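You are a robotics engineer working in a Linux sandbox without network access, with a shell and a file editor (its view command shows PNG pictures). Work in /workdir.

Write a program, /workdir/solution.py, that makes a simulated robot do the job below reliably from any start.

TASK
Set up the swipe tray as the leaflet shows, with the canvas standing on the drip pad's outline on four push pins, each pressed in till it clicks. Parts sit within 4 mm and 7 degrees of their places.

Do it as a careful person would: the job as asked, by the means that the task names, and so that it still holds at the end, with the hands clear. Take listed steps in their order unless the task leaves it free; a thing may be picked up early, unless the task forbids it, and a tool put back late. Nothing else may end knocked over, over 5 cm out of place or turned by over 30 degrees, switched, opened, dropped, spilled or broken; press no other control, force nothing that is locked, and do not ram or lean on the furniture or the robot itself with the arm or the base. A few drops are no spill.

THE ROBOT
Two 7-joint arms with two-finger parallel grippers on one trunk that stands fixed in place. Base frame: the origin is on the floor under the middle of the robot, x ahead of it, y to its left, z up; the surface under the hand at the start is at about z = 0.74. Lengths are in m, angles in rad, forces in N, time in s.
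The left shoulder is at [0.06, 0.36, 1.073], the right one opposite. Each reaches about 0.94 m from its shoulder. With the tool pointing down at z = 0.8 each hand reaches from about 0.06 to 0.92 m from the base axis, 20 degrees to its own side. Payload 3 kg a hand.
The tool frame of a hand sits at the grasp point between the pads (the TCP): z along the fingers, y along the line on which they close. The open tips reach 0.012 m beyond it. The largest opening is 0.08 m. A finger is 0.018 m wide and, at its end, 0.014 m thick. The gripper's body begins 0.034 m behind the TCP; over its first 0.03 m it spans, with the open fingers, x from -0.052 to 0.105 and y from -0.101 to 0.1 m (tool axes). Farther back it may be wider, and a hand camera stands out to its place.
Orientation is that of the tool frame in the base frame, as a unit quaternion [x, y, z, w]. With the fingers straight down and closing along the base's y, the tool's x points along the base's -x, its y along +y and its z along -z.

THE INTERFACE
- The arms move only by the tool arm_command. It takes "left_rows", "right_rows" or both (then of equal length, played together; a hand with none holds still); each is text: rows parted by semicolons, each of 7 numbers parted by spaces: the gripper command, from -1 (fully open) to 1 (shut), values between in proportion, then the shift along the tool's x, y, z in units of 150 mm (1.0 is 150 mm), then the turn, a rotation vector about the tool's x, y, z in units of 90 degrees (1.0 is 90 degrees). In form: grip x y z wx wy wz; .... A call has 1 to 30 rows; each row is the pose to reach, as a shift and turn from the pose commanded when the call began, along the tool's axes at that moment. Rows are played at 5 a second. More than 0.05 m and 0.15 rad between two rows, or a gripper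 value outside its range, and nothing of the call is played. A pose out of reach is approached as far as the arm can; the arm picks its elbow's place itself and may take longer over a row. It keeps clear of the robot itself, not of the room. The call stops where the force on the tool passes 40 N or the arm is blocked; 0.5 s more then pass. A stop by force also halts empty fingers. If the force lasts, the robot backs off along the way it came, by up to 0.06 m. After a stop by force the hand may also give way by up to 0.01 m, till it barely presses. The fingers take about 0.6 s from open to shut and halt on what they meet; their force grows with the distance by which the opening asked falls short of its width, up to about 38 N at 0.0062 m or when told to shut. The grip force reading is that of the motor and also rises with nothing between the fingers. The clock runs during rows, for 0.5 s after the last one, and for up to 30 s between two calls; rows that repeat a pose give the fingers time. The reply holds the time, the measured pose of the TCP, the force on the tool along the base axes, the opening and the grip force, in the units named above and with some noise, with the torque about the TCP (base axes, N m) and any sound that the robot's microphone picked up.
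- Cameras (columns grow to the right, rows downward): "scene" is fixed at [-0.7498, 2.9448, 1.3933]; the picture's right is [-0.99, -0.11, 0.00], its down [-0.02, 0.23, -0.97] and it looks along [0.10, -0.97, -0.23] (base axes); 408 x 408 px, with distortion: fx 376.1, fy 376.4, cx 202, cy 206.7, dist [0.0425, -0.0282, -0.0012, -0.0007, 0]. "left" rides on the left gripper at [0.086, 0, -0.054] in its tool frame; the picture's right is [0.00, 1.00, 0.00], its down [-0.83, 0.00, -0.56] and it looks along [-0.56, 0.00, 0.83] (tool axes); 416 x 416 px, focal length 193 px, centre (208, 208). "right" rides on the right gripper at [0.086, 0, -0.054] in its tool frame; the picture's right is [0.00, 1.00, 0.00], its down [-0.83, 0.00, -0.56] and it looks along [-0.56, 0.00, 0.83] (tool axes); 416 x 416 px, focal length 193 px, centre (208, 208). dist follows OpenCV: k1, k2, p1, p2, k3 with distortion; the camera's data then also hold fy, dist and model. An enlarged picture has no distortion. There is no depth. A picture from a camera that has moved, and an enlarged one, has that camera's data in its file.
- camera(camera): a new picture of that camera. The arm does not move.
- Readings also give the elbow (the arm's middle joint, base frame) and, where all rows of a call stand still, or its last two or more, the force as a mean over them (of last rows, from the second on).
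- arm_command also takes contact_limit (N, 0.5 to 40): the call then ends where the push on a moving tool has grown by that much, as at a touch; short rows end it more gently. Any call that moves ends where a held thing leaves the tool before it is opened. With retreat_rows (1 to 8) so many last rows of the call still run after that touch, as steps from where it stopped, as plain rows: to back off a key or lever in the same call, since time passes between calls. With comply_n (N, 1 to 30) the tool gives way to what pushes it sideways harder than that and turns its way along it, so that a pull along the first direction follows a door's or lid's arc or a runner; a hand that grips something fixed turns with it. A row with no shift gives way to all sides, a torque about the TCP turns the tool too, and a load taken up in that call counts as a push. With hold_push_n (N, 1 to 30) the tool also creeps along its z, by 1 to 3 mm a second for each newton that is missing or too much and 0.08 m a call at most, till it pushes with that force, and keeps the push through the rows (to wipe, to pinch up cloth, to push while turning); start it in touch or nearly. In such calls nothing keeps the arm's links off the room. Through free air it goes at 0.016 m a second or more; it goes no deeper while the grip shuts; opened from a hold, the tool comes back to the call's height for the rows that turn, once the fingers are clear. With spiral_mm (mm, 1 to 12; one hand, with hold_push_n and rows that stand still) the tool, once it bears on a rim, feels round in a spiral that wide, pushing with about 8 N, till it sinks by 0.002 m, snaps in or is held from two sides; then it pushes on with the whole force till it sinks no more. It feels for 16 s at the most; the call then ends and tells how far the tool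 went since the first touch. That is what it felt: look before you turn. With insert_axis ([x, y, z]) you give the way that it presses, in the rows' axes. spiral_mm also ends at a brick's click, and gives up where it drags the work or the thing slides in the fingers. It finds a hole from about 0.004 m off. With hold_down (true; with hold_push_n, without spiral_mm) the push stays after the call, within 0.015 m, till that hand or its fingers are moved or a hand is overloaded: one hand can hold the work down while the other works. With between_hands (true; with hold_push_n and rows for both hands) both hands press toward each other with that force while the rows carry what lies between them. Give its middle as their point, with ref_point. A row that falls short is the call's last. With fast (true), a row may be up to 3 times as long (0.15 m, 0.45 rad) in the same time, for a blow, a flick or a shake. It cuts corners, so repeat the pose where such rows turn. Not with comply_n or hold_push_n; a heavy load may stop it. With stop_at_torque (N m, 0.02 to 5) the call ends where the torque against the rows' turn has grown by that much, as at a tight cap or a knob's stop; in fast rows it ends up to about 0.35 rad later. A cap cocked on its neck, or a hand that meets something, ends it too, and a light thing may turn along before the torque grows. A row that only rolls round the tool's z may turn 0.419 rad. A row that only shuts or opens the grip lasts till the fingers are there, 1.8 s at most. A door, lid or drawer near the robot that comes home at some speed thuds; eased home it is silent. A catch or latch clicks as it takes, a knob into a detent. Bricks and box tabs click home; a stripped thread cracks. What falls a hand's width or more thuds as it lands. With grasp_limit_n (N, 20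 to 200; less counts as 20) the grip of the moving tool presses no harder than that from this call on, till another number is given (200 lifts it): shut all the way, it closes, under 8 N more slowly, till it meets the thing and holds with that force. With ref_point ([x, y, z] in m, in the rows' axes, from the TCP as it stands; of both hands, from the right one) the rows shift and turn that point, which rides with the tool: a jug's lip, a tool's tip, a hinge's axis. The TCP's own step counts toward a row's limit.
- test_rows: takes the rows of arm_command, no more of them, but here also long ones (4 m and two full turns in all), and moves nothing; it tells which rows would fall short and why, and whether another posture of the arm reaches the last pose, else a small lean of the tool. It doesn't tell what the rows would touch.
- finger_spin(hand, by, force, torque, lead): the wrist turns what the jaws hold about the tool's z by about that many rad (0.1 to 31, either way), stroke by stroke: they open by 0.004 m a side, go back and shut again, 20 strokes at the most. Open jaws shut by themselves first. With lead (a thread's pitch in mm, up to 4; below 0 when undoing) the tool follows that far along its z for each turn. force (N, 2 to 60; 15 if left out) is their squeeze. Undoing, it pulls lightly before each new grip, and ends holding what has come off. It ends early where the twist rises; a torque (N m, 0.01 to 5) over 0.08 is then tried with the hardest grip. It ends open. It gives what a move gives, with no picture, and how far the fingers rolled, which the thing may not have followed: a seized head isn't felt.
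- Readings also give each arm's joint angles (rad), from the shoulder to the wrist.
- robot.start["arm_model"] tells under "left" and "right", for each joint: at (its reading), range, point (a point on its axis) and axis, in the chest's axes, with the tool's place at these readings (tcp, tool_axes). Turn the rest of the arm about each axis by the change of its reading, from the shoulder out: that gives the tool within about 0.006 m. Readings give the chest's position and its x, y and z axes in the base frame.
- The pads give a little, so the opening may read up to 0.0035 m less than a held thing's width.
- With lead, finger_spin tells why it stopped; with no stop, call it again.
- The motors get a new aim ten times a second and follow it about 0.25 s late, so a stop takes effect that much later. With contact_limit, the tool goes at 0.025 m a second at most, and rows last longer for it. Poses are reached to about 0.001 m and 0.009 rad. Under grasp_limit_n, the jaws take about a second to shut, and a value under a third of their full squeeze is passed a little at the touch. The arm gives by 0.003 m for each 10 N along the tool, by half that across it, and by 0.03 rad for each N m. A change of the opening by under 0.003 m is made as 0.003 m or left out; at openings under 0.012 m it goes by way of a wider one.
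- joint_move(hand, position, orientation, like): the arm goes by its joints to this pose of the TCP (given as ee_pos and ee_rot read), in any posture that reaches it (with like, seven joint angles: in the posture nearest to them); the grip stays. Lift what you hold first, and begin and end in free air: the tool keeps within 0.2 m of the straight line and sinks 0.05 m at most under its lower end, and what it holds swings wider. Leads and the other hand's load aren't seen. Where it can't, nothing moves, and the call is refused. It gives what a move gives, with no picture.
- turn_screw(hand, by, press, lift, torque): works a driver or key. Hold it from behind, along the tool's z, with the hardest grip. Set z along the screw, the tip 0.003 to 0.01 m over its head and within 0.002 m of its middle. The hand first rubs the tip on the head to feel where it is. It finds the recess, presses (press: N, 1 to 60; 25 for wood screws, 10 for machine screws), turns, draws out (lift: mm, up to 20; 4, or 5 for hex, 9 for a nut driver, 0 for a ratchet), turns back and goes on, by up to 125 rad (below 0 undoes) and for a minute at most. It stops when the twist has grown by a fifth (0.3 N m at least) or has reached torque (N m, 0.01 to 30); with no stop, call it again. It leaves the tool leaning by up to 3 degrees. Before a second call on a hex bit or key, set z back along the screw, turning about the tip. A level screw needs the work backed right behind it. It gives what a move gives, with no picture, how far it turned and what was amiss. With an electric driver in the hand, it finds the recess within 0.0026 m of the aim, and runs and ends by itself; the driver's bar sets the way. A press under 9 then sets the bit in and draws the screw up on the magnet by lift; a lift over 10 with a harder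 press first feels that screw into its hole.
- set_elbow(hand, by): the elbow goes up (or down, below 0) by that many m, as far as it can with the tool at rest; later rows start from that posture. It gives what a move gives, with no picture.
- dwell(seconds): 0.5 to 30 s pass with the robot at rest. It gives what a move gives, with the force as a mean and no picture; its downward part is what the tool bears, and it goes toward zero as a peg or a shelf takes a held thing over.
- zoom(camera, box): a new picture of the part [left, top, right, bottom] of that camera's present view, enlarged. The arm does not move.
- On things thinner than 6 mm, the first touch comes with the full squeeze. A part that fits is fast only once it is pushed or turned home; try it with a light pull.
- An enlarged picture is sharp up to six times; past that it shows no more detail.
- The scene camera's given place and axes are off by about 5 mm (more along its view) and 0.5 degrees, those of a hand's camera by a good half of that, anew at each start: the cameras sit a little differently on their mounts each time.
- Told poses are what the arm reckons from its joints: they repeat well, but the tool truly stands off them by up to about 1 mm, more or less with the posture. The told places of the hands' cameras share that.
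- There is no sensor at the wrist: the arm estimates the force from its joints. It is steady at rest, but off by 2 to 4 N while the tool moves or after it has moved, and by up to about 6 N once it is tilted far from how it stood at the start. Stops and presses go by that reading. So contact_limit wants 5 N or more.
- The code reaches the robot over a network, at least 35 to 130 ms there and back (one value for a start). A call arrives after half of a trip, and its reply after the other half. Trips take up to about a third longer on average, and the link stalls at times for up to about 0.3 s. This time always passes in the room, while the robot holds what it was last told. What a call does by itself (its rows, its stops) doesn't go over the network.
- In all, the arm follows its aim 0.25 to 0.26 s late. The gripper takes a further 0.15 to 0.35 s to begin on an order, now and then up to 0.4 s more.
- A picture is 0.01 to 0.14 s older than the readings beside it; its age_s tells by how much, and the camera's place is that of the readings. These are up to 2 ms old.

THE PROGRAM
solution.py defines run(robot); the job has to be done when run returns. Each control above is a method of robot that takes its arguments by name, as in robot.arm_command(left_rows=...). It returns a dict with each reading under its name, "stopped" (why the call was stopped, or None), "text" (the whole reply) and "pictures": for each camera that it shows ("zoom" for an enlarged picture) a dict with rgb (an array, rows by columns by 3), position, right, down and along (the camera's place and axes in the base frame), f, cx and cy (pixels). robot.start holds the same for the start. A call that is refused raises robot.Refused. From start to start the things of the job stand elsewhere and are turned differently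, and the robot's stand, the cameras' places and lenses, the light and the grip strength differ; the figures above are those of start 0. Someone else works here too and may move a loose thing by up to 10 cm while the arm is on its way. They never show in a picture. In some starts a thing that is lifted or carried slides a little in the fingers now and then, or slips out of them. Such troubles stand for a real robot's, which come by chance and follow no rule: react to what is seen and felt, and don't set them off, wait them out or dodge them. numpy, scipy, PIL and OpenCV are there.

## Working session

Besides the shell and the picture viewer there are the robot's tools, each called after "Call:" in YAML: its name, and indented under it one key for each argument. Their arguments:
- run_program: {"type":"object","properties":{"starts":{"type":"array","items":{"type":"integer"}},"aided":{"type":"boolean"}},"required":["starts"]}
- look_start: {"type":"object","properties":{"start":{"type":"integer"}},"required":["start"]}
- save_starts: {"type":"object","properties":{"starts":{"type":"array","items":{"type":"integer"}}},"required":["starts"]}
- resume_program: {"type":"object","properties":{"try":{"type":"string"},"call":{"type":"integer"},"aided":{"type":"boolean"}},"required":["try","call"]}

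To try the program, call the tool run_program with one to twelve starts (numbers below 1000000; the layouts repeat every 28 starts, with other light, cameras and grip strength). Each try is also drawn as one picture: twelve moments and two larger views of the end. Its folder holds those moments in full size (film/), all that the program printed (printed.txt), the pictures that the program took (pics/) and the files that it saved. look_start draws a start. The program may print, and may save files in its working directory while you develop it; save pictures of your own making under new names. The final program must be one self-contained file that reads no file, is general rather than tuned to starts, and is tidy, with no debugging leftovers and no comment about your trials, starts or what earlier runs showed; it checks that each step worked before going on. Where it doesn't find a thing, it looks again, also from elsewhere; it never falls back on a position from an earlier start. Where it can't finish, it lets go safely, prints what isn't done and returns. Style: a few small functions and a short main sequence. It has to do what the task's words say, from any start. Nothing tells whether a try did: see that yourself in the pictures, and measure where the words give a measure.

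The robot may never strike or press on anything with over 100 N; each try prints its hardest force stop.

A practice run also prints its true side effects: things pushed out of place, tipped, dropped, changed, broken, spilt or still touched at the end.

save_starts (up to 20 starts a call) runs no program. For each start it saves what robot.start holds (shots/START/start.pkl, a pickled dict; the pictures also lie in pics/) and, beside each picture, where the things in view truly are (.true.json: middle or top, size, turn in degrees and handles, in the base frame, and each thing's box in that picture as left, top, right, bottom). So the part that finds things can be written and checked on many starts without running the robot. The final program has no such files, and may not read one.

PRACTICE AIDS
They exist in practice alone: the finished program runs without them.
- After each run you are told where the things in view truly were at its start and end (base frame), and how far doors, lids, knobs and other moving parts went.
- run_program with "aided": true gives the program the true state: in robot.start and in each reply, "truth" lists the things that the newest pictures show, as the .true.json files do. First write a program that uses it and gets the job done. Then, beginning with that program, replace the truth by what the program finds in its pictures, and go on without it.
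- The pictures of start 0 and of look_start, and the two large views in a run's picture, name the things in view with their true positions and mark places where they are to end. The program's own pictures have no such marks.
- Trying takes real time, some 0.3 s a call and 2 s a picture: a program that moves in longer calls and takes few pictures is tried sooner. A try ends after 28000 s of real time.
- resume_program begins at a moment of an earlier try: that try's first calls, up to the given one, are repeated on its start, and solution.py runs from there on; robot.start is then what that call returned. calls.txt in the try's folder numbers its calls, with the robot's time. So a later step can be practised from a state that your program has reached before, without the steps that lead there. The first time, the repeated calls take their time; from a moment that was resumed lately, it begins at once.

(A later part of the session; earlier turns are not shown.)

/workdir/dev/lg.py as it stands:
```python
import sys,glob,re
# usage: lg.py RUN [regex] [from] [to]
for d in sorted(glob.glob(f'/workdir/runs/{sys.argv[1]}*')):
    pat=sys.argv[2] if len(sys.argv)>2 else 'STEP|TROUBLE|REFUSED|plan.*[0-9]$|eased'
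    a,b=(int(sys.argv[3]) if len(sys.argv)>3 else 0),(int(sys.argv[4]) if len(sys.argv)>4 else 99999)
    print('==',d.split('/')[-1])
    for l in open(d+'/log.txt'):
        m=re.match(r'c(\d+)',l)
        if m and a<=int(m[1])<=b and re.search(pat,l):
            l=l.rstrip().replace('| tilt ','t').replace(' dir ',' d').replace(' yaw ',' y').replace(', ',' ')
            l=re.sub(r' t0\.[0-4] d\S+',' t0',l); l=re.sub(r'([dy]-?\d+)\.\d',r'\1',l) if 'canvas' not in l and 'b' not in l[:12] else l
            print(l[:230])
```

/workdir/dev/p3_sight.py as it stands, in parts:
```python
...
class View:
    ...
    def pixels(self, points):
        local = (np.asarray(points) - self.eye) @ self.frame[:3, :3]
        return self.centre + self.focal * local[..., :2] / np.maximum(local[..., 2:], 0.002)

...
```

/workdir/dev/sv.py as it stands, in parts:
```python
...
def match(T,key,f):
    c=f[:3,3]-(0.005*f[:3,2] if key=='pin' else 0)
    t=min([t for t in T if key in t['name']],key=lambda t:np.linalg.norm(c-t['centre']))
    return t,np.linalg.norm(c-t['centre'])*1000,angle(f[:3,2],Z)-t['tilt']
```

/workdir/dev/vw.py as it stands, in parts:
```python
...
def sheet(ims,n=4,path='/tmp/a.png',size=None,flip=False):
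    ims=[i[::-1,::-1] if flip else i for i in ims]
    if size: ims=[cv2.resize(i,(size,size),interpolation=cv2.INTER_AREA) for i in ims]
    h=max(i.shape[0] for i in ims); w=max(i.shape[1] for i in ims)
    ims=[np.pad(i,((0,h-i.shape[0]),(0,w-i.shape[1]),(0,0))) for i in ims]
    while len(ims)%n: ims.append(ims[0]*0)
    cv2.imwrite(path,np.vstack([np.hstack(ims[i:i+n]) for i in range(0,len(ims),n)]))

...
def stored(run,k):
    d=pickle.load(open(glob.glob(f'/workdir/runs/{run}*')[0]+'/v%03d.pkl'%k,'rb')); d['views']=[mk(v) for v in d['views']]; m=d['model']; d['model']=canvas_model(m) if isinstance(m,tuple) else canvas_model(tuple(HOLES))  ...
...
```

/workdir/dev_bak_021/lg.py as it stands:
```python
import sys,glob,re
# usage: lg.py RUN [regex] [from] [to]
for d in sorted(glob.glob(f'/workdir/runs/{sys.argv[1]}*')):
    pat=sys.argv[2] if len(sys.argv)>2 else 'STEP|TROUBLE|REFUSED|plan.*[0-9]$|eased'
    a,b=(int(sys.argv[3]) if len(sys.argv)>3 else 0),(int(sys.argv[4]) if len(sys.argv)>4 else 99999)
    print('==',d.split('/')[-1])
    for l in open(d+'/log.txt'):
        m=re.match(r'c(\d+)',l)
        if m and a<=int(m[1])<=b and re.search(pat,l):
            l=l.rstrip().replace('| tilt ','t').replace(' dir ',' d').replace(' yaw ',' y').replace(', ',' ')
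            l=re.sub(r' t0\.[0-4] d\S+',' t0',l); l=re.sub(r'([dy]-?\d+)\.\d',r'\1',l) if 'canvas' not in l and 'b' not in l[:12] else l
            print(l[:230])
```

Call:
run_program:
  starts: [0,1,2,3,4,5]
  aided: true

```text
start 0: the program ran to its end; ended at 1191 s after 724 calls; force stops 0; side effects: none; picture: runs/022_start0/film.png
truly, at the start (base frame, m): small blank canvas middle [0.49, 0.27, 0.757], turned 0.0 degrees; white paint pot middle [0.516, -0.283, 0.771], turned 25.0 degrees; copper paint pot middle [0.749, -0.365, 0.761], turned 46.0 degrees; teal paint pot middle [0.608, -0.362, 0.771], turned -77.0 degrees; navy paint pot middle [0.398, -0.299, 0.771], turned -76.0 degrees; umber paint pot middle [0.519, -0.419, 0.771], turned 114.0 degrees; swipe card middle [0.667, -0.3, 0.787], turned 0.0 degrees; dotting stylus middle [0.665, -0.396, 0.814], turned -90.0 degrees; giant push pin middle [0.512, 0.399, 0.752], turned 14.0 degrees; giant push pin middle [0.652, 0.423, 0.752], turned 70.0 degrees; giant push pin middle [0.671, 0.253, 0.761], turned -122.0 degrees; giant push pin middle [0.719, 0.332, 0.756], turned -25.0 degrees; swipe tray middle [0.52, -0.035, 0.773], turned -90.0 degrees; swipe board middle [0.535, -0.035, 0.767], turned -90.0 degrees; swipe tray leaflet middle [0.869, -0.048, 0.873], turned -91.0 degrees
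truly, at the end (base frame, m): small blank canvas middle [0.476, -0.033, 0.785], turned 90.0 degrees; white paint pot middle [0.62, 0.115, 0.775], turned -5.0 degrees; copper paint pot middle [0.621, 0.056, 0.775], turned -123.0 degrees; teal paint pot middle [0.621, -0.004, 0.775], turned -18.0 degrees; navy paint pot middle [0.621, -0.064, 0.775], turned -137.0 degrees; umber paint pot middle [0.62, -0.124, 0.775], turned 129.0 degrees; yellow paint pot middle [0.62, -0.185, 0.775], turned 57.0 degrees; swipe card middle [0.478, 0.125, 0.791], turned 90.0 degrees; dotting stylus middle [0.665, -0.396, 0.814], turned -90.0 degrees; giant push pin middle [0.416, -0.12, 0.769], turned 60.0 degrees; giant push pin middle [0.537, 0.054, 0.769], turned 89.0 degrees; giant push pin middle [0.415, 0.053, 0.77], turned 15.0 degrees; giant push pin middle [0.538, -0.119, 0.77], turned 73.0 degrees

start 1: the program ran to its end; ended at 1134 s after 665 calls; force stops 0; side effects: none; picture: runs/022_start1/film.png
truly, at the start (base frame, m): small blank canvas middle [0.387, 0.26, 0.757], turned -76.0 degrees; white paint pot middle [0.294, -0.519, 0.762], turned 129.0 degrees; copper paint pot middle [0.405, -0.345, 0.771], turned -90.0 degrees; teal paint pot middle [0.51, -0.419, 0.771], turned 140.0 degrees; umber paint pot middle [0.413, -0.457, 0.771], turned 25.0 degrees; yellow paint pot middle [0.517, -0.54, 0.761], turned -176.0 degrees; swipe card middle [0.567, -0.35, 0.787], turned 0.0 degrees; dotting stylus middle [0.564, -0.446, 0.814], turned -90.0 degrees; giant push pin middle [0.609, 0.352, 0.756], turned 61.0 degrees; giant push pin middle [0.545, 0.243, 0.768], turned -90.0 degrees; giant push pin middle [0.662, 0.154, 0.752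], turned 118.0 degrees; giant push pin middle [0.508, 0.365, 0.756], turned 116.0 degrees; swipe tray leaflet middle [0.76, -0.135, 0.873], turned -87.0 degrees; swipe board middle [0.435, -0.085, 0.767], turned -90.0 degrees; swipe tray middle [0.42, -0.085, 0.773], turned -90.0 degrees
truly, at the end (base frame, m): small blank canvas middle [0.377, -0.085, 0.785], turned -90.0 degrees; white paint pot middle [0.521, 0.066, 0.775], turned 144.0 degrees; copper paint pot middle [0.52, 0.006, 0.775], turned -90.0 degrees; teal paint pot middle [0.52, -0.054, 0.775], turned 170.0 degrees; navy paint pot middle [0.52, -0.114, 0.775], turned -38.0 degrees; umber paint pot middle [0.413, -0.457, 0.771], turned 25.0 degrees; yellow paint pot middle [0.517, -0.54, 0.761], turned -176.0 degrees; swipe card middle [0.567, -0.35, 0.787], turned 0.0 degrees; dotting stylus middle [0.564, -0.446, 0.814], turned -90.0 degrees; giant push pin middle [0.316, 0.001, 0.77], turned 150.0 degrees; giant push pin middle [0.438, 0.002, 0.769], turned -106.0 degrees; giant push pin middle [0.317, -0.172, 0.769], turned 45.0 degrees; giant push pin middle [0.439, -0.171, 0.77], turned 163.0 degrees

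start 2: the program ran to its end; ended at 254 s after 111 calls; force stops 0; side effects: none; picture: runs/022_start2/film.png
truly, at the start (base frame, m): small blank canvas middle [0.43, 0.257, 0.757], turned 177.0 degrees; white paint pot middle [0.553, -0.274, 0.771], turned -72.0 degrees; copper paint pot middle [0.455, -0.295, 0.771], turned -90.0 degrees; teal paint pot middle [0.512, -0.364, 0.771], turned -172.0 degrees; navy paint pot middle [0.37, -0.295, 0.771], turned -90.0 degrees; umber paint pot middle [0.501, -0.496, 0.761], turned 174.0 degrees; yellow paint pot middle [0.423, -0.397, 0.771], turned 106.0 degrees; swipe card middle [0.617, -0.3, 0.787], turned 0.0 degrees; dotting stylus middle [0.614, -0.396, 0.814], turned -90.0 degrees; giant push pin middle [0.701, 0.261, 0.752], turned 10.0 degrees; giant push pin middle [0.568, 0.316, 0.761], turned -35.0 degrees; giant push pin middle [0.673, 0.021, 0.752], turned 1.0 degrees; giant push pin middle [0.633, 0.331, 0.761], turned 173.0 degrees; swipe tray middle [0.47, -0.035, 0.773], turned -90.0 degrees; swipe board middle [0.485, -0.035, 0.767], turned -90.0 degrees; swipe tray leaflet middle [0.82, -0.046, 0.873], turned -92.0 degrees
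truly, at the end (base frame, m): small blank canvas middle [0.43, 0.014, 0.774], turned -114.0 degrees; white paint pot middle [0.553, -0.274, 0.771], turned -72.0 degrees; copper paint pot middle [0.455, -0.295, 0.771], turned -90.0 degrees; teal paint pot middle [0.512, -0.364, 0.771], turned -172.0 degrees; navy paint pot middle [0.37, -0.295, 0.771], turned -90.0 degrees; umber paint pot middle [0.501, -0.496, 0.761], turned 174.0 degrees; yellow paint pot middle [0.423, -0.397, 0.771], turned 106.0 degrees; swipe card middle [0.617, -0.3, 0.787], turned 0.0 degrees; dotting stylus middle [0.614, -0.396, 0.814], turned -90.0 degrees; giant push pin middle [0.701, 0.261, 0.752], turned 10.0 degrees; giant push pin middle [0.568, 0.316, 0.761], turned -35.0 degrees; giant push pin middle [0.673, 0.021, 0.752], turned 1.0 degrees; giant push pin middle [0.633, 0.331, 0.761], turned 173.0 degrees

start 3: the program ran to its end; ended at 733 s after 415 calls; force stops 0; side effects: sw pin2 is still touched; sw pin1 does not stay where it was left; sw canvas does not stay where it was left; sw pin3 does not stay where it was left; picture: runs/022_start3/film.png
truly, at the start (base frame, m): small blank canvas middle [0.371, 0.348, 0.757], turned -100.0 degrees; white paint pot middle [0.49, -0.295, 0.771], turned -90.0 degrees; copper paint pot middle [0.485, -0.387, 0.771], turned 61.0 degrees; teal paint pot middle [0.583, -0.492, 0.761], turned 8.0 degrees; navy paint pot middle [0.388, -0.28, 0.771], turned -91.0 degrees; yellow paint pot middle [0.32, -0.339, 0.771], turned -76.0 degrees; swipe card middle [0.567, -0.3, 0.787], turned 0.0 degrees; dotting stylus middle [0.564, -0.396, 0.814], turned -90.0 degrees; giant push pin middle [0.651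, 0.123, 0.752], turned 164.0 degrees; giant push pin middle [0.602, 0.412, 0.752], turned 3.0 degrees; giant push pin middle [0.477, 0.446, 0.752], turned 144.0 degrees; giant push pin middle [0.641, 0.266, 0.752], turned 23.0 degrees; swipe tray leaflet middle [0.772, -0.074, 0.873], turned -102.0 degrees; swipe board middle [0.435, -0.035, 0.767], turned -90.0 degrees; swipe tray middle [0.42, -0.035, 0.773], turned -90.0 degrees
truly, at the end (base frame, m): small blank canvas middle [0.296, 0.287, 1.124], turned -31.0 degrees; white paint pot middle [0.49, -0.295, 0.771], turned -90.0 degrees; copper paint pot middle [0.485, -0.387, 0.771], turned 61.0 degrees; navy paint pot middle [0.388, -0.28, 0.771], turned -91.0 degrees; umber paint pot middle [0.401, -0.345, 0.771], turned -2.0 degrees; yellow paint pot middle [0.32, -0.339, 0.771], turned -76.0 degrees; swipe card middle [0.567, -0.3, 0.787], turned 0.0 degrees; dotting stylus middle [0.564, -0.396, 0.814], turned -90.0 degrees; giant push pin middle [0.378, -0.152, 0.765], turned -51.0 degrees; giant push pin middle [0.402, 0.275, 1.127], turned 97.0 degrees; giant push pin middle [0.268, 0.355, 1.205], turned 157.0 degrees; giant push pin middle [0.325, 0.2, 1.07], turned -82.0 degrees

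start 4: the program ran to its end; ended at 1054 s after 648 calls; force stops 0; side effects: none; picture: runs/022_start4/film.png
truly, at the start (base frame, m): small blank canvas middle [0.512, 0.365, 0.757], turned -177.0 degrees; white paint pot middle [0.59, -0.245, 0.771], turned -90.0 degrees; copper paint pot middle [0.515, -0.26, 0.771], turned 52.0 degrees; teal paint pot middle [0.579, -0.372, 0.771], turned 129.0 degrees; navy paint pot middle [0.431, -0.263, 0.771], turned -76.0 degrees; umber paint pot middle [0.498, -0.381, 0.771], turned 81.0 degrees; yellow paint pot middle [0.402, -0.363, 0.771], turned -163.0 degrees; swipe card middle [0.667, -0.25, 0.787], turned 0.0 degrees; dotting stylus middle [0.664, -0.346, 0.814], turned -90.0 degrees; giant push pin middle [0.516, 0.26, 0.761], turned 145.0 degrees; giant push pin middle [0.684, 0.505, 0.752], turned -90.0 degrees; giant push pin middle [0.695, -0.01, 0.761], turned -28.0 degrees; giant push pin middle [0.72, 0.077, 0.756], turned -27.0 degrees; swipe tray leaflet middle [0.848, -0.048, 0.873], turned -89.0 degrees; swipe tray middle [0.52, 0.015, 0.773], turned -90.0 degrees; swipe board middle [0.535, 0.015, 0.767], turned -90.0 degrees
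truly, at the end (base frame, m): small blank canvas middle [0.477, 0.015, 0.786], turned 90.0 degrees; white paint pot middle [0.621, 0.166, 0.775], turned -135.0 degrees; copper paint pot middle [0.621, 0.106, 0.775], turned 22.0 degrees; teal paint pot middle [0.62, 0.044, 0.775], turned 99.0 degrees; navy paint pot middle [0.621, -0.016, 0.775], turned -120.0 degrees; umber paint pot middle [0.622, -0.075, 0.775], turned 51.0 degrees; yellow paint pot middle [0.621, -0.135, 0.775], turned -179.0 degrees; swipe card middle [0.477, 0.173, 0.791], turned 90.0 degrees; dotting stylus middle [0.479, -0.141, 0.818], turned -59.0 degrees; giant push pin middle [0.416, 0.102, 0.769], turned 14.0 degrees; giant push pin middle [0.538, 0.101, 0.77], turned -60.0 degrees; giant push pin middle [0.416, -0.071, 0.771], turned 166.0 degrees; giant push pin middle [0.538, -0.072, 0.769], turned -106.0 degrees

start 5: the program ran to its end; ended at 553 s after 336 calls; force stops 0; side effects: sw pin1 is still touched; picture: runs/022_start5/film.png
truly, at the start (base frame, m): small blank canvas middle [0.488, 0.456, 0.757], turned -60.0 degrees; white paint pot middle [0.675, -0.342, 0.762], turned 175.0 degrees; copper paint pot middle [0.505, -0.145, 0.771], turned -90.0 degrees; teal paint pot middle [0.574, -0.276, 0.771], turned 31.0 degrees; navy paint pot middle [0.405, -0.155, 0.771], turned -155.0 degrees; umber paint pot middle [0.492, -0.275, 0.771], turned -23.0 degrees; yellow paint pot middle [0.396, -0.251, 0.771], turned -91.0 degrees; swipe card middle [0.667, -0.15, 0.787], turned 0.0 degrees; dotting stylus middle [0.664, -0.246, 0.814], turned -90.0 degrees; giant push pin middle [0.685, 0.391, 0.761], turned 35.0 degrees; giant push pin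 middle [0.645, 0.54, 0.754], turned 64.0 degrees; giant push pin middle [0.759, 0.53, 0.752], turned -118.0 degrees; giant push pin middle [0.692, 0.274, 0.761], turned -176.0 degrees; swipe tray middle [0.52, 0.115, 0.773], turned -90.0 degrees; swipe board middle [0.535, 0.115, 0.767], turned -90.0 degrees; swipe tray leaflet middle [0.872, 0.094, 0.873], turned -77.0 degrees
truly, at the end (base frame, m): small blank canvas middle [0.335, 0.547, 1.117], turned -108.0 degrees; white paint pot middle [0.675, -0.342, 0.762], turned 175.0 degrees; copper paint pot middle [0.505, -0.145, 0.771], turned -90.0 degrees; teal paint pot middle [0.574, -0.276, 0.771], turned 31.0 degrees; navy paint pot middle [0.405, -0.155, 0.771], turned -155.0 degrees; umber paint pot middle [0.492, -0.275, 0.771], turned -23.0 degrees; yellow paint pot middle [0.396, -0.251, 0.771], turned -91.0 degrees; swipe card middle [0.667, -0.15, 0.787], turned 0.0 degrees; dotting stylus middle [0.664, -0.246, 0.814], turned -90.0 degrees; giant push pin middle [0.411, 0.618, 1.091], turned 135.0 degrees; giant push pin middle [0.37, 0.493, 1.206], turned -174.0 degrees; giant push pin middle [0.668, 0.736, 0.736], turned -96.0 degrees; giant push pin middle [0.692, 0.274, 0.761], turned -177.0 degrees
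```

```bash
cd /workdir; cat /tmp/mock1.txt | cut -c1-200; python3 dev/lg.py 022 'TROUBLE|REFUSED|thud|crack|moved' | cut -c1-190
```

```text
11 ok 365 80s canl4 pinl4 pinl4 pinl4 pinl4 pinl4 pinl4 pinl2 pinl2 pinl4 pinl2 pinl4 canl4 whir4 copr4 tear4 navr4 umbr4 yelr4 carr4 styr2
12 ok 377 98s canl2 pinl4 pinl2 pinl4 pinl4 pinl4 pinl2 pinl2 pinl2 pinl4 pinl2 canl4 whir4 copr4 tear2 tear4 tear2 navr4 umbr4 yelr4 carr4 styr2
13 ok 298 72s canl8 pinl4 pinl4 pinl4 pinl4 pinl4 pinl4 pinl4 pinl2 canl4 whir4 copr4 tear2 umbr4 carr4 styr2
15 ok 353 80s canl2 pinl2 pinl2 pinl2 pinl4 pinl2 pinl4 pinl4 pinl2 pinl2 pinl4 canl4 whir4 copr4 tear4 navr4 umbr4 yelr4 carr4 styr2
16 ok 355 85s canl2 pinl2 pinl2 pinl2 pinl4 pinl4 pinl2 pinl4 pinl4 pinl2 pinl2 canl4 whir4 copr4 tear4 navr4 umbr4 yelr4 carr4 styr2
17 ok 367 89s canl4 pinl2 pinl2 pinl4 pinl2 pinl2 pinl4 pinl4 pinl4 pinl4 pinl2 pinl2 canl4 whir2 copr4 tear4 navr4 umbr2 yelr4 carr4 styr2
18 ok 349 94s canl4 pinl2 pinl2 pinl2 pinl2 pinl4 pinl2 pinl4 pinl4 pinl2 pinl4 canl4 whir4 copr4 tear4 tear4 navr4 yelr4 carr4 styr2
19 ok 353 86s canl4 pinl2 pinl2 pinl2 pinl2 pinl4 pinl2 pinl4 pinl4 pinl4 canl4 whir4 copr4 tear2 tear4 navr4 umbr4 yelr4 carr4 styr2
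20 ok 337 84s canl2 pinl2 pinl4 pinl4 pinl2 pinl2 pinl4 pinl4 pinl4 pinl2 pinl4 pinl2 canl4 whir4 copr4 tear4 umbr4 carr4 styr2
21 ok 380 95s canl4 pinl2 pinl2 pinl4 pinl4 pinl2 pinl2 pinl4 pinl2 pinl4 pinl4 pinl2 pinl2 canl4 whir2 copr4 tear2 navr4 umbr4 yelr4 carr4 styr2
24 ok 377 92s canl4 pinl2 pinl4 pinl2 pinl2 pinl2 pinl4 pinl4 pinl4 pinl4 pinl4 pinl4 canl4 whir4 copr4 tear4 navr4 umbr2 umbr2 yelr4 carr4 styr2
25 ok 366 85s canl4 pinl2 pinl2 pinl4 pinl2 pinl2 pinl4 pinl4 pinl2 pinl4 pinl4 pinl2 canl4 whir2 copr4 tear2 navr4 umbr4 yelr4 carr4 styr2
26 ok 353 75s canl8 pinl2 pinl4 pinl4 pinl4 pinl2 pinl2 pinl4 pinl2 pinl2 canl4 whir4 copr4 tear2 tear2 navr4 umbr2 yelr4 carr4 styr2
== 022_start0
c438    REFUSED joint_move it found no way there; nothing moved
c440 TROUBLE the right hand was held up reach:681 < travel:672 < deliver:1351 < lay_off:1409 < advance:1429 < install:1439 < put_in:1652 < persist:1784
c620 TROUBLE something has been moved confirm:1213 < pick:1330 < advance:1428 < install:1439 < put_in:1652 < persist:1784
c653 TROUBLE the card is not where it was inspect:1201 < install:1436 < put_in:1652 < persist:1784
c685 TROUBLE the card is not where it was inspect:1201 < install:1436 < put_in:1652 < persist:1784
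c723 TROUBLE the card is not where it was inspect:1201 < install:1436 < put_in:1652 < persist:1784
== 022_start1
c84 TROUBLE the pin has slipped out weigh_up:1222 < deliver:1356 < lay_off:1409 < advance:1429 < install:1439 < pin_canvas:1512 < persist:1784
c99 TROUBLE the canvas cannot be gripped where it lies advance:1427 < install:1439 < lay_canvas:1451 < pin_canvas:1506 < persist:1784
c573 TROUBLE the navy pot is not where it was inspect:1201 < install:1436 < put_in:1652 < persist:1784
c587 TROUBLE the navy pot is not where it was inspect:1201 < install:1436 < put_in:1652 < persist:1784
c621 TROUBLE the navy pot is not where it was inspect:1201 < install:1436 < put_in:1652 < persist:1784
c664 TROUBLE the navy pot is not where it was inspect:1201 < install:1436 < put_in:1652 < persist:1784
== 022_start2
c53     joint_move ['heard: thud' 'stopped (left hand): the held thing left the tool; the commanded pose ']
c58 TROUBLE the canvas has slipped out weigh_up:1222 < deliver:1356 < lay_off:1409 < advance:1429 < install:1439 < lay_canvas:1451 < pin_canvas:1506 < persist:1784
c72 TROUBLE the canvas cannot be gripped where it lies advance:1427 < install:1439 < lay_canvas:1451 < pin_canvas:1506 < persist:1784
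c84 TROUBLE the canvas cannot be gripped where it lies advance:1427 < install:1439 < lay_canvas:1451 < pin_canvas:1506 < persist:1784
c110 TROUBLE the canvas cannot be gripped where it lies advance:1427 < install:1439 < lay_canvas:1451 < pin_canvas:1506 < persist:1784
== 022_start3
c12    REFUSED joint_move it found no way there; nothing moved
c309 TROUBLE the pin is not where it was inspect:1201 < install:1436 < pin_canvas:1512 < persist:1784
c342 TROUBLE the pin is not to be found find:943 < pin_canvas:1511 < persist:1784
c369 TROUBLE the left hand was held up reach:681 < pick:1331 < advance:1428 < install:1439 < pin_canvas:1512 < persist:1784
c414 TROUBLE the pin cannot be put down as it is held deliver:1350 < lay_off:1409 < advance:1429 < install:1439 < pin_canvas:1512 < persist:1784
c415     joint_move ['heard: thud']
== 022_start4
== 022_start5
c170 TROUBLE the pin cannot be put down as it is held deliver:1350 < lay_off:1409 < advance:1429 < install:1439 < pin_canvas:1512 < persist:1784
c210 TROUBLE the pin cannot be put down as it is held deliver:1350 < lay_off:1409 < advance:1429 < install:1439 < pin_canvas:1512 < persist:1784
c282     joint_move ['heard: thud' 'stopped (left hand): the held thing left the tool; the commanded pose ']
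c287 TROUBLE the pin has slipped out weigh_up:1222 < deliver:1356 < lay_off:1409 < advance:1429 < install:1439 < pin_canvas:1512 < persist:1784
c335 TROUBLE something has been moved confirm:1213 < press_in:1477 < deliver:1360 < lay_off:1409 < advance:1429 < install:1439 < pin_canvas:1512 < persist:1784
```

```bash
cd /workdir; python3 dev/lg.py 022_start5 '^(?!.*(push|plan))' 40 340 | cut -c1-200
```

```text
== 022_start5
c41 survey -300 [477.1 114.5 752.4 t0 y-0] #8
c41 found white pot [673.5 -344.1 761.1 t80.0 d-80 y-80] 0.6366 [533.1 19.5 773.9 t80.0 d-100 y-100] 0.4435
c41 found copper pot [511.5 -142.5 771.1 t0 y0] 0.6396 [655.5 -149.7 785.9 t80.0 d-40 y-40] 0.3749
c41 found teal pot [576.3 -275.7 771.1 t180.0 d0 y180] 0.6172
c41 found navy pot [403.5 -142.5 770.1 t80.0 d-80 y-80] 0.4855
c41 found umber pot [497.1 -275.7 771.1 t0 y0] 0.6873 [432.3 -164.1 770.1 t80.0 d160 y160] 0.3586
c41 found yellow pot [396.3 -246.9 771.1 t0 y0] 0.6289 [511.5 -142.5 771.1 t0 y0] 0.2791
c41 found card [666.2 -151.1 786.4 t0 y-0] 0.8988 [713.4 -146.2 742.3 t88.0 d90 y90] 0.2803
c41 found stylus [663.9 -247.1 813.6 t0 y-0] 0.6104
c41 STEP pin_canvas 0 25.73
c46 inspect canvas [488.0 456.1 756.7 t0 y-60.1] 0.6879 [0.3 -1.7 -0.4] ERR [0.0 0.1 -0.3] tilt 0/0.1 #9
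c50 confirm [487.8 456.1 756.7 t0 y-60] 0.5649 [-0.2 -0.0 -0.0] #10
c52 gripped left canvas [562.6 453.1 765.2 t179.7 d-146.6 y120.0] [39.9 -63.1 8.8 t179.8 d-82.1 y-179.9] 0.026 0.0248 4
c57 board [478.7 116.0 752.4 t0 y-0.4] 0.6233 0.6233 [1.6 1.5 0.0] #11
c59 in hand canvas [39.8 -62.2 8.9 t179.6 d-123.9 y180.0] 0.5734 0.5734 [-0.1 0.8 0.2] 0.2668 0.0248 ERR [-0.1 -0.1 -0.8] [-0.9 -0.0 -0.6] tilt 0/0.3/0.4 #12
c59 over [477.1 114.5 760.9 t0 y-90] [540.1 72.9 896.6 t179.4 d-172 y89] 8
c61 down [0.0 0.0 0.0] [0.6 -0.7 0.2] [1.0 -0.1 0.6]
c67 inspect canvas [476.9 114.9 760.2 t0 y-90.1] 0.7159 [-0.8 1.0 -0.7] ERR [-0.1 -0.1 -0.8] tilt 0/0.3 #13
c71 inspect pin [645.8 534.9 755.9 t67.1 d-83 y-84] 0.6339 [-0.9 -1.8 -0.5] ERR [0.8 -5.1 1.9] tilt 67/67.1 #14
c75 confirm [645.9 535.5 755.9 t67.1 d-83 y-83] 0.6069 [0.1 0.6 0.0] #15
c77 gripped left pin [647.1 524.8 765.5 t163.0 d96 y97] [6.9 -0.0 12.2 t129.9 d-179 y-179] 0.02208 0.0208 2
c82 board [478.8 115.6 752.4 t0 y-0.7] 0.6147 0.6026 [1.7 1.1 0.0] #16
c84 in hand pin [6.3 0.3 13.8 t132.9 d-179 y-160] 0.5366 0.6596 [-0.6 0.3 1.6] 3.005 0.0208 ERR [3.8 -0.0 2.7] [2.9 -0.4 4.2] tilt 39/37.7/40.7 #17
c85 over [588.1 414.2 765.4 t41.0 d-0 y0] [592.9 413.3 829.0 t172.5 d1 y-179] 8
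c87     arm_command ['stopped in row 2 (left hand): the force on the tool changed by as much']
c87 down [0.0 0.0 0.0] [0.2 0.8 -0.4] [-0.3 1.5 1.0]
c93 inspect pin [587.5 414.7 765.1 t40.6 d0 y-11] 0.7031 [-0.7 -0.2 0.1] ERR [2.5 -0.3 3.1] tilt 41/40.6 #18
c97 confirm [587.1 414.7 765.1 t40.6 d-0 y-0] 0.7658 [-0.5 0.0 -0.0] #19
c99 gripped left pin [593.7 415.3 771.3 t149.4 d-179 y-179] [2.1 -0.6 8.5 t170.0 d179 y-180] 0.02208 0.0208 4
c104 board [478.9 116.1 752.4 t0 y-0.4] 0.6616 0.6616 [1.8 1.6 0.0] #20
c106 in hand pin [2.2 0.4 9.9 t168.4 d175 y177] 0.6792 0.6792 [0.1 1.0 1.4] 1.793 0.0208 ERR [0.6 -0.6 3.6] [-0.2 -1.1 5.1] tilt 1/2.4/0.6 #21
c107 over [537.9 28.2 779.6 t0 y-45] [538.3 28.2 839.0 t169.2 d-41 y134] 8
c108 confirm [538.2 28.0 768.1 t0 y-45] 0.9836 [0.3 -0.2 0.0] #22
c110     arm_command ['stopped in row 7 (left hand): the force on the tool changed by as much']
c110 feel [-0.2 -0.2 5.1] [-0.3 0.5 0.0]
c117     arm_command ['heard: snap']
c119    eased 0.001398 [1.9 0.7 3.6] True
c125 inspect canvas [476.9 114.6 760.6 t0 y-90.0] 0.7006 [-0.0 -0.2 0.4] ERR [-0.1 0.6 -0.4] tilt 0/0.4 #23
c129 inspect pin [688.7 387.7 759.9 t93.9 d-41 y116] 0.6203 [-1.2 2.2 -0.4] ERR [3.7 -3.3 -1.1] tilt 94/93.9 #24
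c133 confirm [688.2 388.0 759.9 t93.9 d-41 y138] 0.6662 [-0.6 0.3 0.0] #25
c135 gripped left pin [698.1 379.6 765.1 t146.4 d138 y138] [7.4 -0.2 11.2 t119.7 d179 y179] 0.02208 0.0208 2
c140 board [478.4 116.0 752.4 t0 y-0.4] 0.6171 0.6153 [1.2 1.4 0.0] #26
c142 in hand pin [5.8 -1.1 13.9 t124.8 d-179 y-163] 0.409 0.5741 [-1.6 -0.9 2.7] 5.034 0.0208 ERR [5.2 0.4 3.2] [2.9 1.3 5.2] tilt 38/36.0/41.0 #27
c146 board [479.0 115.7 752.4 t0 y-0.4] 0.6178 0.6177 [1.9 1.1 0.0] #28
c148 in hand pin [7.6 0.1 14.0 t122.8 d179 y179] 0.4405 0.6227 [1.8 1.3 0.2] 2.008 0.0208 ERR [3.9 0.5 2.3] [5.6 -0.7 2.9] tilt 43/43.0/41.0 #29
c149 over [588.1 414.2 765.4 t41.0 d-0 y-0] [591.2 414.2 830.4 t163.9 d-0 y179] 8
c151 down [0.0 0.0 0.0] [-0.1 0.1 -0.3] [1.1 -0.4 0.4]
c157 inspect pin [586.3 414.0 764.9 t39.5 d0 y-11] 0.6939 [-1.7 -0.2 -0.1] ERR [3.3 0.0 2.9] tilt 39/39.5 #30
c161 confirm [585.9 414.0 764.9 t39.5 d-0 y-0] 0.739 [-0.4 -0.0 0.0] #31
c163 gripped left pin [592.0 413.9 771.8 t150.5 d-179 y-179] [1.6 0.2 8.8 t170.0 d179 y-179] 0.02208 0.0208 4
c168 board [478.7 115.6 752.4 t0 y-0.4] 0.5997 0.5974 [1.6 1.1 0.0] #32
c170 in hand pin [-0.7 -0.3 12.3 t163.4 d176 y-179] 0.5739 0.5739 [-2.3 -0.4 3.5] 6.638 0.0208 ERR [3.0 -1.0 1.3] [0.3 0.2 4.4] tilt 1/6.7/0.1 #33
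c170 TROUBLE the pin cannot be put down as it is held deliver:1350 < lay_off:1409 < advance:1429 < install:1439 < pin_canvas:1512 < persist:1784
c174 board [477.4 115.4 752.4 t0 y0.0] 0.7285 0.7285 [0.3 0.8 -0.0] #34
c177 board [478.5 115.8 752.4 t0 y-0.4] 0.6161 0.6144 [1.4 1.3 0.0] #35
c179 in hand pin [2.3 -0.1 8.4 t168.6 d175 y-179] 0.6177 0.6177 [3.0 0.1 -4.0] 5.146 0.0208 ERR [2.2 0.6 3.7] [3.3 0.5 -1.2] tilt 36/36.0/41.2 #36
c183 board [478.9 115.7 752.4 t0 y-0.4] 0.6185 0.6166 [1.8 1.2 0.0] #37
c185 in hand pin [1.4 0.1 9.6 t168.0 d175 y-177] 0.6866 0.6866 [-0.9 0.2 1.3] 0.5249 0.0208 ERR [3.4 -0.3 2.4] [3.2 -0.6 4.0] tilt 41/41.5/41.0 #38
c185 over [532.9 359.4 765.4 t41.0 d-0 y-0] [539.3 359.4 822.1 t150.4 d177 y179] 8
c187 down [0.0 0.0 0.0] [0.2 -0.2 0.4] [0.1 -2.2 -0.9]
c189 STEP pin_canvas 1 58.48
c193 inspect canvas [477.2 114.5 760.4 t0 y-90.1] 0.7141 [0.3 -0.1 -0.3] ERR [0.2 -0.5 -0.6] tilt 0/0.2 #39
c197 inspect pin [532.8 356.6 765.2 t39.4 d-11 y-40] 0.6756 [-0.4 -2.5 -0.5] ERR [2.8 -0.4 3.2] tilt 39/39.4 #40
c201 confirm [532.0 357.0 765.2 t39.4 d-11 y-11] 0.7574 [-0.7 0.3 -0.0] #41
c203 gripped left pin [538.6 355.3 772.1 t150.6 d168 y168] [1.8 0.1 8.9 t169.9 d178 y180] 0.02208 0.0211 2
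c208 board [478.6 115.6 752.4 t0 y-0.4] 0.6025 0.6011 [1.5 1.0 0.0] #42
c210 in hand pin [-0.9 0.3 13.2 t164.2 d-173 y180] 0.5742 0.5742 [-2.7 0.1 4.2] 5.982 0.0211 ERR [3.9 -0.9 0.9] [0.6 -0.2 4.6] tilt 2/6.4/0.5 #43
c210 TROUBLE the pin cannot be put down as it is held deliver:1350 < lay_off:1409 < advance:1429 < install:1439 < pin_canvas:1512 < persist:1784
c214 board [477.3 115.5 752.4 t0 y0.0] 0.7221 0.7221 [0.2 0.9 -0.0] #44
c217 board [478.4 115.8 752.4 t0 y-0.4] 0.6053 0.6041 [1.3 1.3 0.0] #45
c219 in hand pin [2.8 0.5 8.7 t170.4 d-174 y-178] 0.6318 0.6318 [3.6 0.3 -4.4] 6.183 0.0211 ERR [2.5 -0.2 4.7] [3.9 -0.5 -0.8] tilt 36/35.1/41.3 #46
c223 board [478.6 115.7 752.4 t0 y-0.4] 0.6134 0.6123 [1.5 1.2 0.0] #47
c225 in hand pin [2.0 -0.2 9.8 t169.7 d-175 y-176] 0.7079 0.7079 [-0.7 -0.7 1.1] 0.6703 0.0211 ERR [2.6 0.3 3.0] [2.5 1.0 4.3] tilt 41/41.5/40.8 #48
c225 over [532.9 359.4 765.4 t41.0 d-0 y0] [540.4 359.6 821.4 t148.8 d-178 y-179] 8
c227 down [0.0 0.0 0.0] [-0.2 -0.4 0.2] [0.0 -1.4 0.1]
c229 STEP pin_canvas 2 66.75
c233 inspect canvas [476.8 114.5 760.7 t0.6 d-37.3 y-90.0] 0.7026 [-0.4 -0.1 0.3] ERR [-0.2 -0.5 -0.3] tilt 0/0.6 #49
c237 inspect pin [531.8 363.9 764.7 t39.2 d21 y44] 0.6904 [-1.0 5.0 -0.8] ERR [2.8 0.9 2.7] tilt 39/39.2 #50
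c241 confirm [531.5 364.0 764.7 t39.2 d21 y21] 0.7217 [-0.3 0.1 0.0] #51
c243 gripped left pin [537.1 365.9 771.4 t150.9 d-158 y-158] [1.7 0.1 8.6 t169.9 d178 y-179] 0.02208 0.0211 2
c248 board [478.7 115.6 752.4 t0 y-0.4] 0.5976 0.5945 [1.6 1.1 0.0] #52
c250 in hand pin [2.0 0.4 9.4 t167.7 d-176 y177] 0.5338 0.6851 [0.3 0.3 0.8] 2.379 0.0211 ERR [0.2 -0.2 3.5] [0.3 -0.5 4.3] tilt 2/3.0/0.6 #53
c251 over [537.9 200.9 780.7 t0.6 d-37 y-14] [538.0 200.6 839.8 t169.6 d-15 y165] 8
c252 confirm [538.7 201.2 769.2 t0.6 d-37 y-14] 0.9813 [0.8 0.2 -0.0] #54
c254     arm_command ['stopped in row 8 (left hand): the force on the tool changed by as much']
c254 feel [0.1 -0.2 4.8] [1.0 2.0 0.8]
c261     arm_command ['heard: snap']
c263    eased 0.0001965 [2.1 -0.5 3.1] True
c269 inspect canvas [476.7 115.1 760.7 t0 y-89.7] 0.7114 [-0.2 0.6 0.1] ERR [-0.3 0.1 -0.3] tilt 0/0.4 #55
c273 inspect pin [754.8 532.5 750.1 t94.8 d149 y-14] 0.6421 [0.1 -0.6 -1.2] ERR [-4.2 2.5 -1.9] tilt 94/94.8 #56
c277 confirm [756.3 531.2 750.1 t94.8 d149 y-31] 0.5422 [1.5 -1.3 0.0] #57
c279 gripped left pin [744.9 537.6 755.4 t155.2 d-30 y149] [-7.9 0.5 9.4 t109.9 d0 y0] 0.02208 0.0208 2
c282     joint_move ['heard: thud' 'stopped (left hand): the held thing left the tool; the commanded pose ']
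c285 board [478.3 115.3 752.4 t0 y-0.5] 0.6444 0.6421 [1.2 0.8 0.0] #58
c287 TROUBLE the pin has slipped out weigh_up:1222 < deliver:1356 < lay_off:1409 < advance:1429 < install:1439 < pin_canvas:1512 < persist:1784
c292 board [477.1 115.4 752.4 t0 y0.0] 0.7053 0.7052 [0.0 0.9 -0.0] #59
c298 survey 150 [477.1 114.5 752.4 t0 y-0] #60
c298 found pin [538.2 203.1 763.9 t180.0 d0 y180] 0.7404 [538.2 23.1 769.2 t41.0 d100 y100] 0.6876 [689.4 278.7 760.3 t94.0 d120 y-60] 0.5664
c304 survey 0 [477.1 114.5 752.4 t0 y-0] #61
c304 found canvas [475.9 114.3 760.9 t0 y90.0] 0.6028 [465.0 255.9 760.1 t0 y0.0] 0.3502
c311 survey -300 [477.1 114.5 752.4 t0 y-0] #62
c311 found white pot [673.5 -344.1 761.1 t80.0 d-80 y-80] 0.6445 [407.1 8.7 773.9 t80.0 d180 y180] 0.532
c311 found copper pot [507.9 -146.1 771.1 t180.0 d0 y180] 0.6531 [655.5 -149.7 785.9 t80.0 d-40 y-40] 0.3759
c311 found teal pot [576.3 -275.7 771.1 t180.0 d0 y180] 0.6291
c311 found navy pot [403.5 -142.5 770.1 t80.0 d-80 y-80] 0.4881
c311 found umber pot [497.1 -275.7 771.1 t0 y0] 0.675 [432.3 -171.3 770.1 t80.0 d140 y140] 0.3865
c311 found yellow pot [396.3 -246.9 771.1 t0 y0] 0.6489 [511.5 -146.1 771.1 t0 y0] 0.2758
c311 found card [666.2 -151.1 786.4 t0 y-0] 0.8979 [704.6 -168.2 742.3 t88.0 d-110 y-110] 0.2813
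c311 found stylus [663.9 -247.1 813.6 t0 y-0] 0.6167
c311 STEP pin_canvas 3 109.1
c316 inspect canvas [476.7 115.0 760.8 t0 y-89.8] 0.6322 [0.8 0.7 -0.1] ERR [-0.3 -0.0 -0.2] tilt 0/0.4 #63
c316 inspect pin [537.6 201.3 781.6 t3.0 d-50 y-15] 0.8286 [-0.6 -1.8 17.7] ERR [-0.4 -0.7 4.6] tilt 2/3.0 #64
c316 inspect pin [538.4 29.0 781.3 t0.6 d74 y2] 0.7616 [0.2 5.9 12.1] ERR [0.4 0.0 4.3] tilt 0/0.6 #65
c320 inspect pin [538.4 29.0 782.1 t0 y-5] 0.7401 [-0.0 -0.1 0.8] ERR [0.4 -0.0 5.1] tilt 0/0.1 #66
c324 confirm [538.5 29.5 782.1 t0 y-1] 0.7879 [0.1 0.5 -0.0] #67
c326 gripped left pin [539.0 28.6 790.9 t179.7 d-130 y45] [-0.1 -0.7 8.8 t179.8 d172 y45] 0.02208 0.0208 4
c331 board [479.1 116.2 752.4 t0 y-0.5] 0.557 0.557 [2.0 1.6 0.0] #68
c333 in hand pin [-0.7 -0.3 10.1 t177.9 d97 y53] 0.6527 0.6527 [-0.6 0.3 1.2] 2.041 0.0208 ERR [0.5 -0.5 3.6] [0.5 0.2 4.9] tilt 3/2.3/0.3 #69
c334 over [416.1 28.2 780.8 t0 y-119] [416.2 28.6 840.9 t179.3 d-59 y60] 8
c335 confirm [420.0 24.7 769.3 t0 y-119] 0.1459 [3.9 -3.5 0.0] #70
c335 TROUBLE something has been moved confirm:1213 < press_in:1477 < deliver:1360 < lay_off:1409 < advance:1429 < install:1439 < pin_canvas:1512 < persist:1784
```

```bash
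cd /workdir; python3 - <<'E'
import re,glob,numpy as np
for d in sorted(glob.glob('runs/022*')):
    print(d)
    for l in open(d+'/log.txt'):
        m=re.match(r'(c\d+) in hand (.*?) \[.*\] ([\d.]+) ([\d.]+) \[.*\] [\d.e-]+ [\d.]+ ERR (\[.*?\]) (\[.*?\]) tilt (\w+)/([\d.]+)/([\d.]+) #(\d+)',l)
        if m:
            e1,e0=np.array(eval(m[5])),np.array(eval(m[6]))
            if m[2]=='pin':
                def f(e,t):
                    t=np.radians(float(t)); return np.array([np.hypot(*e[:2])-5*np.sin(t),e[2]-5*np.cos(t)])
                e1,e0=f(e1,m[8]),f(e0,m[9])
            print(' ',m[1],m[2][:6],m[3][:4],m[4][:4],'fit %.1f %+.0f'%(np.linalg.norm(e1),float(m[8])-float(m[7])),'nom %.1f %+.0f'%(np.linalg.norm(e0),float(m[9])-float(m[7])),end=' |')
    print()
E
```

```text
runs/022_start0
  c60 canvas 0.65 0.65 fit 1.6 +1 nom 1.4 +0 |  c85 pin 0.80 0.80 fit 1.8 -1 nom 0.6 +1 |  c107 pin 0.67 0.67 fit 0.3 -1 nom 0.4 -1 |  c141 pin 0.39 0.71 fit 0.8 -0 nom 1.4 +0 |  c162 pin 0.69 0.69 fit 1.6 -1 nom 1.7 -0 |  c199 pin 0.73 0.73 fit 1.2 +1 nom 1.8 +1 |  c220 pin 0.54 0.70 fit 1.0 +1 nom 2.1 +1 |  c241 pin 0.67 0.67 fit 1.2 +2 nom 2.0 +0 |  c283 pin 0.68 0.68 fit 0.8 -11 nom 1.6 +0 |  c289 pin 0.68 0.68 fit 1.1 -11 nom 1.5 -11 |  c311 pin 0.79 0.79 fit 1.6 -1 nom 0.6 +0 |  c333 pin 0.69 0.69 fit 1.3 +0 nom 1.7 -0 |  c363 canvas 0.57 0.57 fit 0.7 +0 nom 2.0 -1 |  c374 canvas 0.71 0.71 fit 2.8 -0 nom 3.2 -1 |  c415 white  0.52 0.62 fit 1.2 -0 nom 0.6 -0 |  c450 copper 0.51 0.64 fit 1.7 +4 nom 1.3 -1 |  c473 copper 0.62 0.62 fit 0.4 +0 nom 0.6 +0 |  c500 teal p 0.58 0.58 fit 2.0 +1 nom 1.8 +0 |  c528 navy p 0.57 0.57 fit 1.3 -1 nom 1.4 -1 |  c555 umber  0.61 0.61 fit 1.5 +0 nom 0.8 +0 |  c582 yellow 0.61 0.61 fit 1.0 -1 nom 1.8 -2 |  c607 card 0.58 0.58 fit 2.5 -0 nom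 0.6 -1 |
runs/022_start1
  c59 canvas 0.57 0.57 fit 1.6 +0 nom 1.0 +0 |  c128 pin 0.62 0.62 fit 2.4 +3 nom 0.6 -0 |  c134 pin 0.58 0.58 fit 3.8 +3 nom 2.4 +3 |  c156 pin 0.40 0.50 fit 2.3 -2 nom 0.6 +0 |  c178 pin 0.68 0.68 fit 1.1 -0 nom 0.6 -0 |  c213 pin 0.66 0.66 fit 0.9 +3 nom 0.1 +2 |  c219 pin 0.68 0.68 fit 1.1 +3 nom 1.4 +3 |  c240 pin 0.61 0.61 fit 1.9 +0 nom 1.1 -0 |  c262 pin 0.71 0.71 fit 1.2 +0 nom 0.7 -0 |  c293 pin 0.44 0.54 fit 2.5 -6 nom 0.9 +1 |  c299 pin 0.46 0.57 fit 3.1 -4 nom 3.0 -6 |  c305 pin 0.52 0.62 fit 3.8 -5 nom 2.7 -4 |  c326 pin 0.67 0.67 fit 1.8 -1 nom 1.2 -1 |  c359 pin 0.67 0.67 fit 1.2 -12 nom 1.5 +0 |  c365 pin 0.69 0.69 fit 1.8 -13 nom 2.6 -11 |  c387 pin 0.55 0.55 fit 3.4 +4 nom 0.4 -1 |  c393 pin 0.58 0.58 fit 3.9 +1 nom 3.5 +3 |  c415 pin 0.62 0.62 fit 1.2 +1 nom 0.9 +0 |  c450 canvas 0.54 0.64 fit 2.9 +0 nom 1.6 -1 |  c461 canvas 0.64 0.64 fit 1.9 -1 nom 1.1 -0 |  c502 white  0.66 0.66 fit 0.6 -0 nom 1.5 -1 |  c529 copper 0.39 0.60 fit 1.1 +0 nom 1.2 +0 |  c558 teal p 0.53 0.63 fit 1.5 +3 nom 1.5 +0 |  c654 navy p 0.54 0.64 fit 1.4 +2 nom 1.2 +0 |
runs/022_start2

runs/022_start3
  c59 canvas 0.61 0.61 fit 1.8 +0 nom 1.4 +0 |  c84 pin 0.59 0.59 fit 2.4 -2 nom 1.1 +0 |  c105 pin 0.67 0.67 fit 1.4 +1 nom 1.2 -1 |  c143 pin 0.63 0.63 fit 1.5 +0 nom 1.2 +0 |  c164 pin 0.64 0.64 fit 0.7 +0 nom 0.7 -1 |  c220 pin 0.66 0.66 fit 1.3 -1 nom 0.9 +1 |  c242 pin 0.55 0.55 fit 1.7 -3 nom 1.1 +1 |  c264 pin 0.67 0.67 fit 0.7 +0 nom 0.5 -0 |  c300 pin 0.58 0.58 fit 0.8 -1 nom 0.7 +1 |  c414 pin 0.41 0.59 fit 1.2 +0 nom 4.5 -20 |
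runs/022_start4
  c64 canvas 0.58 0.58 fit 1.4 +0 nom 0.7 +0 |  c89 pin 0.59 0.59 fit 1.1 -1 nom 1.1 -0 |  c111 pin 0.53 0.71 fit 1.0 +0 nom 0.5 -2 |  c143 pin 0.62 0.62 fit 0.7 -1 nom 0.9 +1 |  c165 pin 0.62 0.62 fit 1.4 -1 nom 1.1 +1 |  c187 pin 0.56 0.56 fit 1.7 +1 nom 1.3 -0 |  c222 pin 0.67 0.67 fit 2.3 +2 nom 0.1 +0 |  c244 pin 0.54 0.64 fit 2.9 +0 nom 0.4 +0 |  c266 pin 0.71 0.71 fit 1.3 -1 nom 1.3 -1 |  c298 pin 0.70 0.70 fit 1.2 +0 nom 1.7 +0 |  c319 pin 0.59 0.59 fit 1.4 -2 nom 1.3 +2 |  c341 pin 0.62 0.62 fit 2.0 +2 nom 1.4 -2 |  c376 canvas 0.55 0.55 fit 1.2 +1 nom 1.0 -0 |  c387 canvas 0.46 0.64 fit 2.3 -0 nom 0.4 -0 |  c428 white  0.58 0.58 fit 1.0 +0 nom 0.9 +0 |  c455 copper 0.36 0.61 fit 1.3 +0 nom 1.2 +0 |  c482 teal p 0.37 0.47 fit 2.2 +4 nom 1.4 +0 |  c510 navy p 0.51 0.61 fit 3.1 +4 nom 1.5 +0 |  c538 umber  0.65 0.65 fit 1.3 +1 nom 0.9 +0 |  c565 yellow 0.59 0.59 fit 1.6 +0 nom 2.1 +0 |  c590 card 0.54 0.64 fit 1.2 +0 nom 0.9 +0 |  c612 card 0.66 0.66 fit 1.9 -0 nom 2.1 -3 |  c639 stylus 0.63 0.63 fit 1.4 +0 nom 0.9 +0 |
runs/022_start5
  c59 canvas 0.57 0.57 fit 0.8 +0 nom 1.1 +0 |  c84 pin 0.53 0.65 fit 1.5 -1 nom 0.5 +2 |  c106 pin 0.67 0.67 fit 1.5 +1 nom 1.1 -0 |  c142 pin 0.40 0.57 fit 2.4 -2 nom 1.4 +3 |  c148 pin 0.44 0.62 fit 1.5 +0 nom 2.5 -2 |  c170 pin 0.57 0.57 fit 4.5 +6 nom 0.7 -1 |  c179 pin 0.61 0.61 fit 0.7 +0 nom 5.0 +5 |  c185 pin 0.68 0.68 fit 1.3 +0 nom 0.2 +0 |  c210 pin 0.57 0.57 fit 5.3 +4 nom 0.7 -2 |  c219 pin 0.63 0.63 fit 0.7 -1 nom 4.6 +5 |  c225 pin 0.70 0.70 fit 1.0 +0 nom 0.8 -0 |  c250 pin 0.53 0.68 fit 1.5 +1 nom 0.9 -1 |  c333 pin 0.65 0.65 fit 1.5 -1 nom 0.5 -3 |
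```

```bash
cd /workdir; sed -n '279,283p' runs/022_start5/calls.txt | cut -c1-260; sed -n '51,54p' runs/022_start2/calls.txt | cut -c1-260;  sed -n '75,84p' runs/022_start1/calls.txt | cut -c1-160; python3 dev/lg.py 022_start1 '^(?!.*(push|plan|found))' 66 112 | cut -c1-200
```

```text
279 438.8 s arm_command
280 439.7 s arm_command
281 442.3 s arm_command
282 443.8 s joint_move
283 447.0 s arm_command
51 118.6 s arm_command
52 119.7 s arm_command
53 122.5 s joint_move
54 123.9 s arm_command
75 160.2 s zoom
76 162.8 s arm_command
77 164.0 s arm_command
78 165.2 s arm_command
79 166.7 s arm_command
80 169.0 s joint_move
81 170.5 s arm_command
82 170.6 s zoom
83 171.1 s zoom
84 171.2 s zoom
== 022_start1
c67 inspect canvas [375.4 -84.6 759.4 t1.2 d5.1 y90.6] 0.5835 [-2.4 -0.3 -3.1] ERR [-2.6 0.4 -1.6] tilt 0/1.2 #15
c71 inspect pin [544.8 243.8 773.5 t0 y-16] 0.6484 [-0.3 -1.7 -0.9] ERR [-0.2 0.8 5.5] tilt 0/0.1 #16
c75 confirm [544.6 244.1 773.5 t0 y2] 0.7564 [-0.3 0.3 -0.0] #17
c77 gripped left pin [544.8 243.3 782.3 t179.8 d44 y179] [-0.0 0.5 8.8 t179.7 d111 y179] 0.02208 0.0213 4
c78     arm_command ['stopped in row 2 (left hand): the held thing left the tool; the comman']
c82 board [378.2 -84.0 753.8 t0 y-0.0] 0.5841 0.5836 [0.4 -0.1 0.0] #18
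c84 TROUBLE the pin has slipped out weigh_up:1222 < deliver:1356 < lay_off:1409 < advance:1429 < install:1439 < pin_canvas:1512 < persist:1784
c89 board [378.1 -83.5 753.8 t0 y0.5] 0.6794 0.6794 [0.4 0.4 -0.0] #19
c95 survey 150 [377.8 -83.9 753.8 t0 y0] #20
c95 STEP pin_canvas 1 36.8
c99 inspect canvas [379.4 -86.0 753.3 t0.5 d17.8 y-89.2] 0.5819 [4.0 -1.4 -6.2] ERR [1.4 -1.0 -7.7] tilt 0/0.5 #21
c99 TROUBLE the canvas cannot be gripped where it lies advance:1427 < install:1439 < lay_canvas:1451 < pin_canvas:1506 < persist:1784
c101 board [378.0 -83.5 753.8 t0 y0.5] 0.6628 0.6628 [0.2 0.4 -0.0] #22
c107 survey 0 [377.8 -83.9 753.8 t0 y0] #23
c107 STEP pin_canvas 2 45.13
c111 inspect canvas [378.6 -84.3 760.8 t0 y90.8] 0.6627 [2.0 -0.7 -1.6] ERR [0.6 0.7 -0.2] tilt 0/0.4 #24
```

```bash
cd /workdir; ls runs/022_start5/film runs/022_start5/pics | head -30 | tr '\n' ' '; python3 - <<'E'
from dev.vw import *
ims=[]
for k in (60,):
    d=stored('022_start5',k)
    for v in d['views']:
        im=cv2.resize(bgr(v),None,fx=1.5,fy=1.5); u=v.pixels(np.array([0.668,0.736,0.736]))*1.5; cv2.circle(im,tuple(u.astype(int).tolist()),14,(0,0,255),1); ims.append(im[::-1,::-1].copy())
sheet(ims[:2],2)
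E
```

```text
runs/022_start5/film: 00_0s.png 01_25s.png 02_51s.png 03_76s.png 04_117s.png 05_152s.png 06_193s.png 07_245s.png 08_305s.png 09_358s.png 10_447s.png 11_553s.png  runs/022_start5/pics: 000_left.json 000_left.png 000_right.json 000_right.png 000_scene.json 000_scene.png 004_zoom.json 004_zoom.png 007_zoom.json 007_zoom.png 012_zoom.json 012_zoom.png 015_zoom.json 015_zoom.png 017_zoom.json 
```

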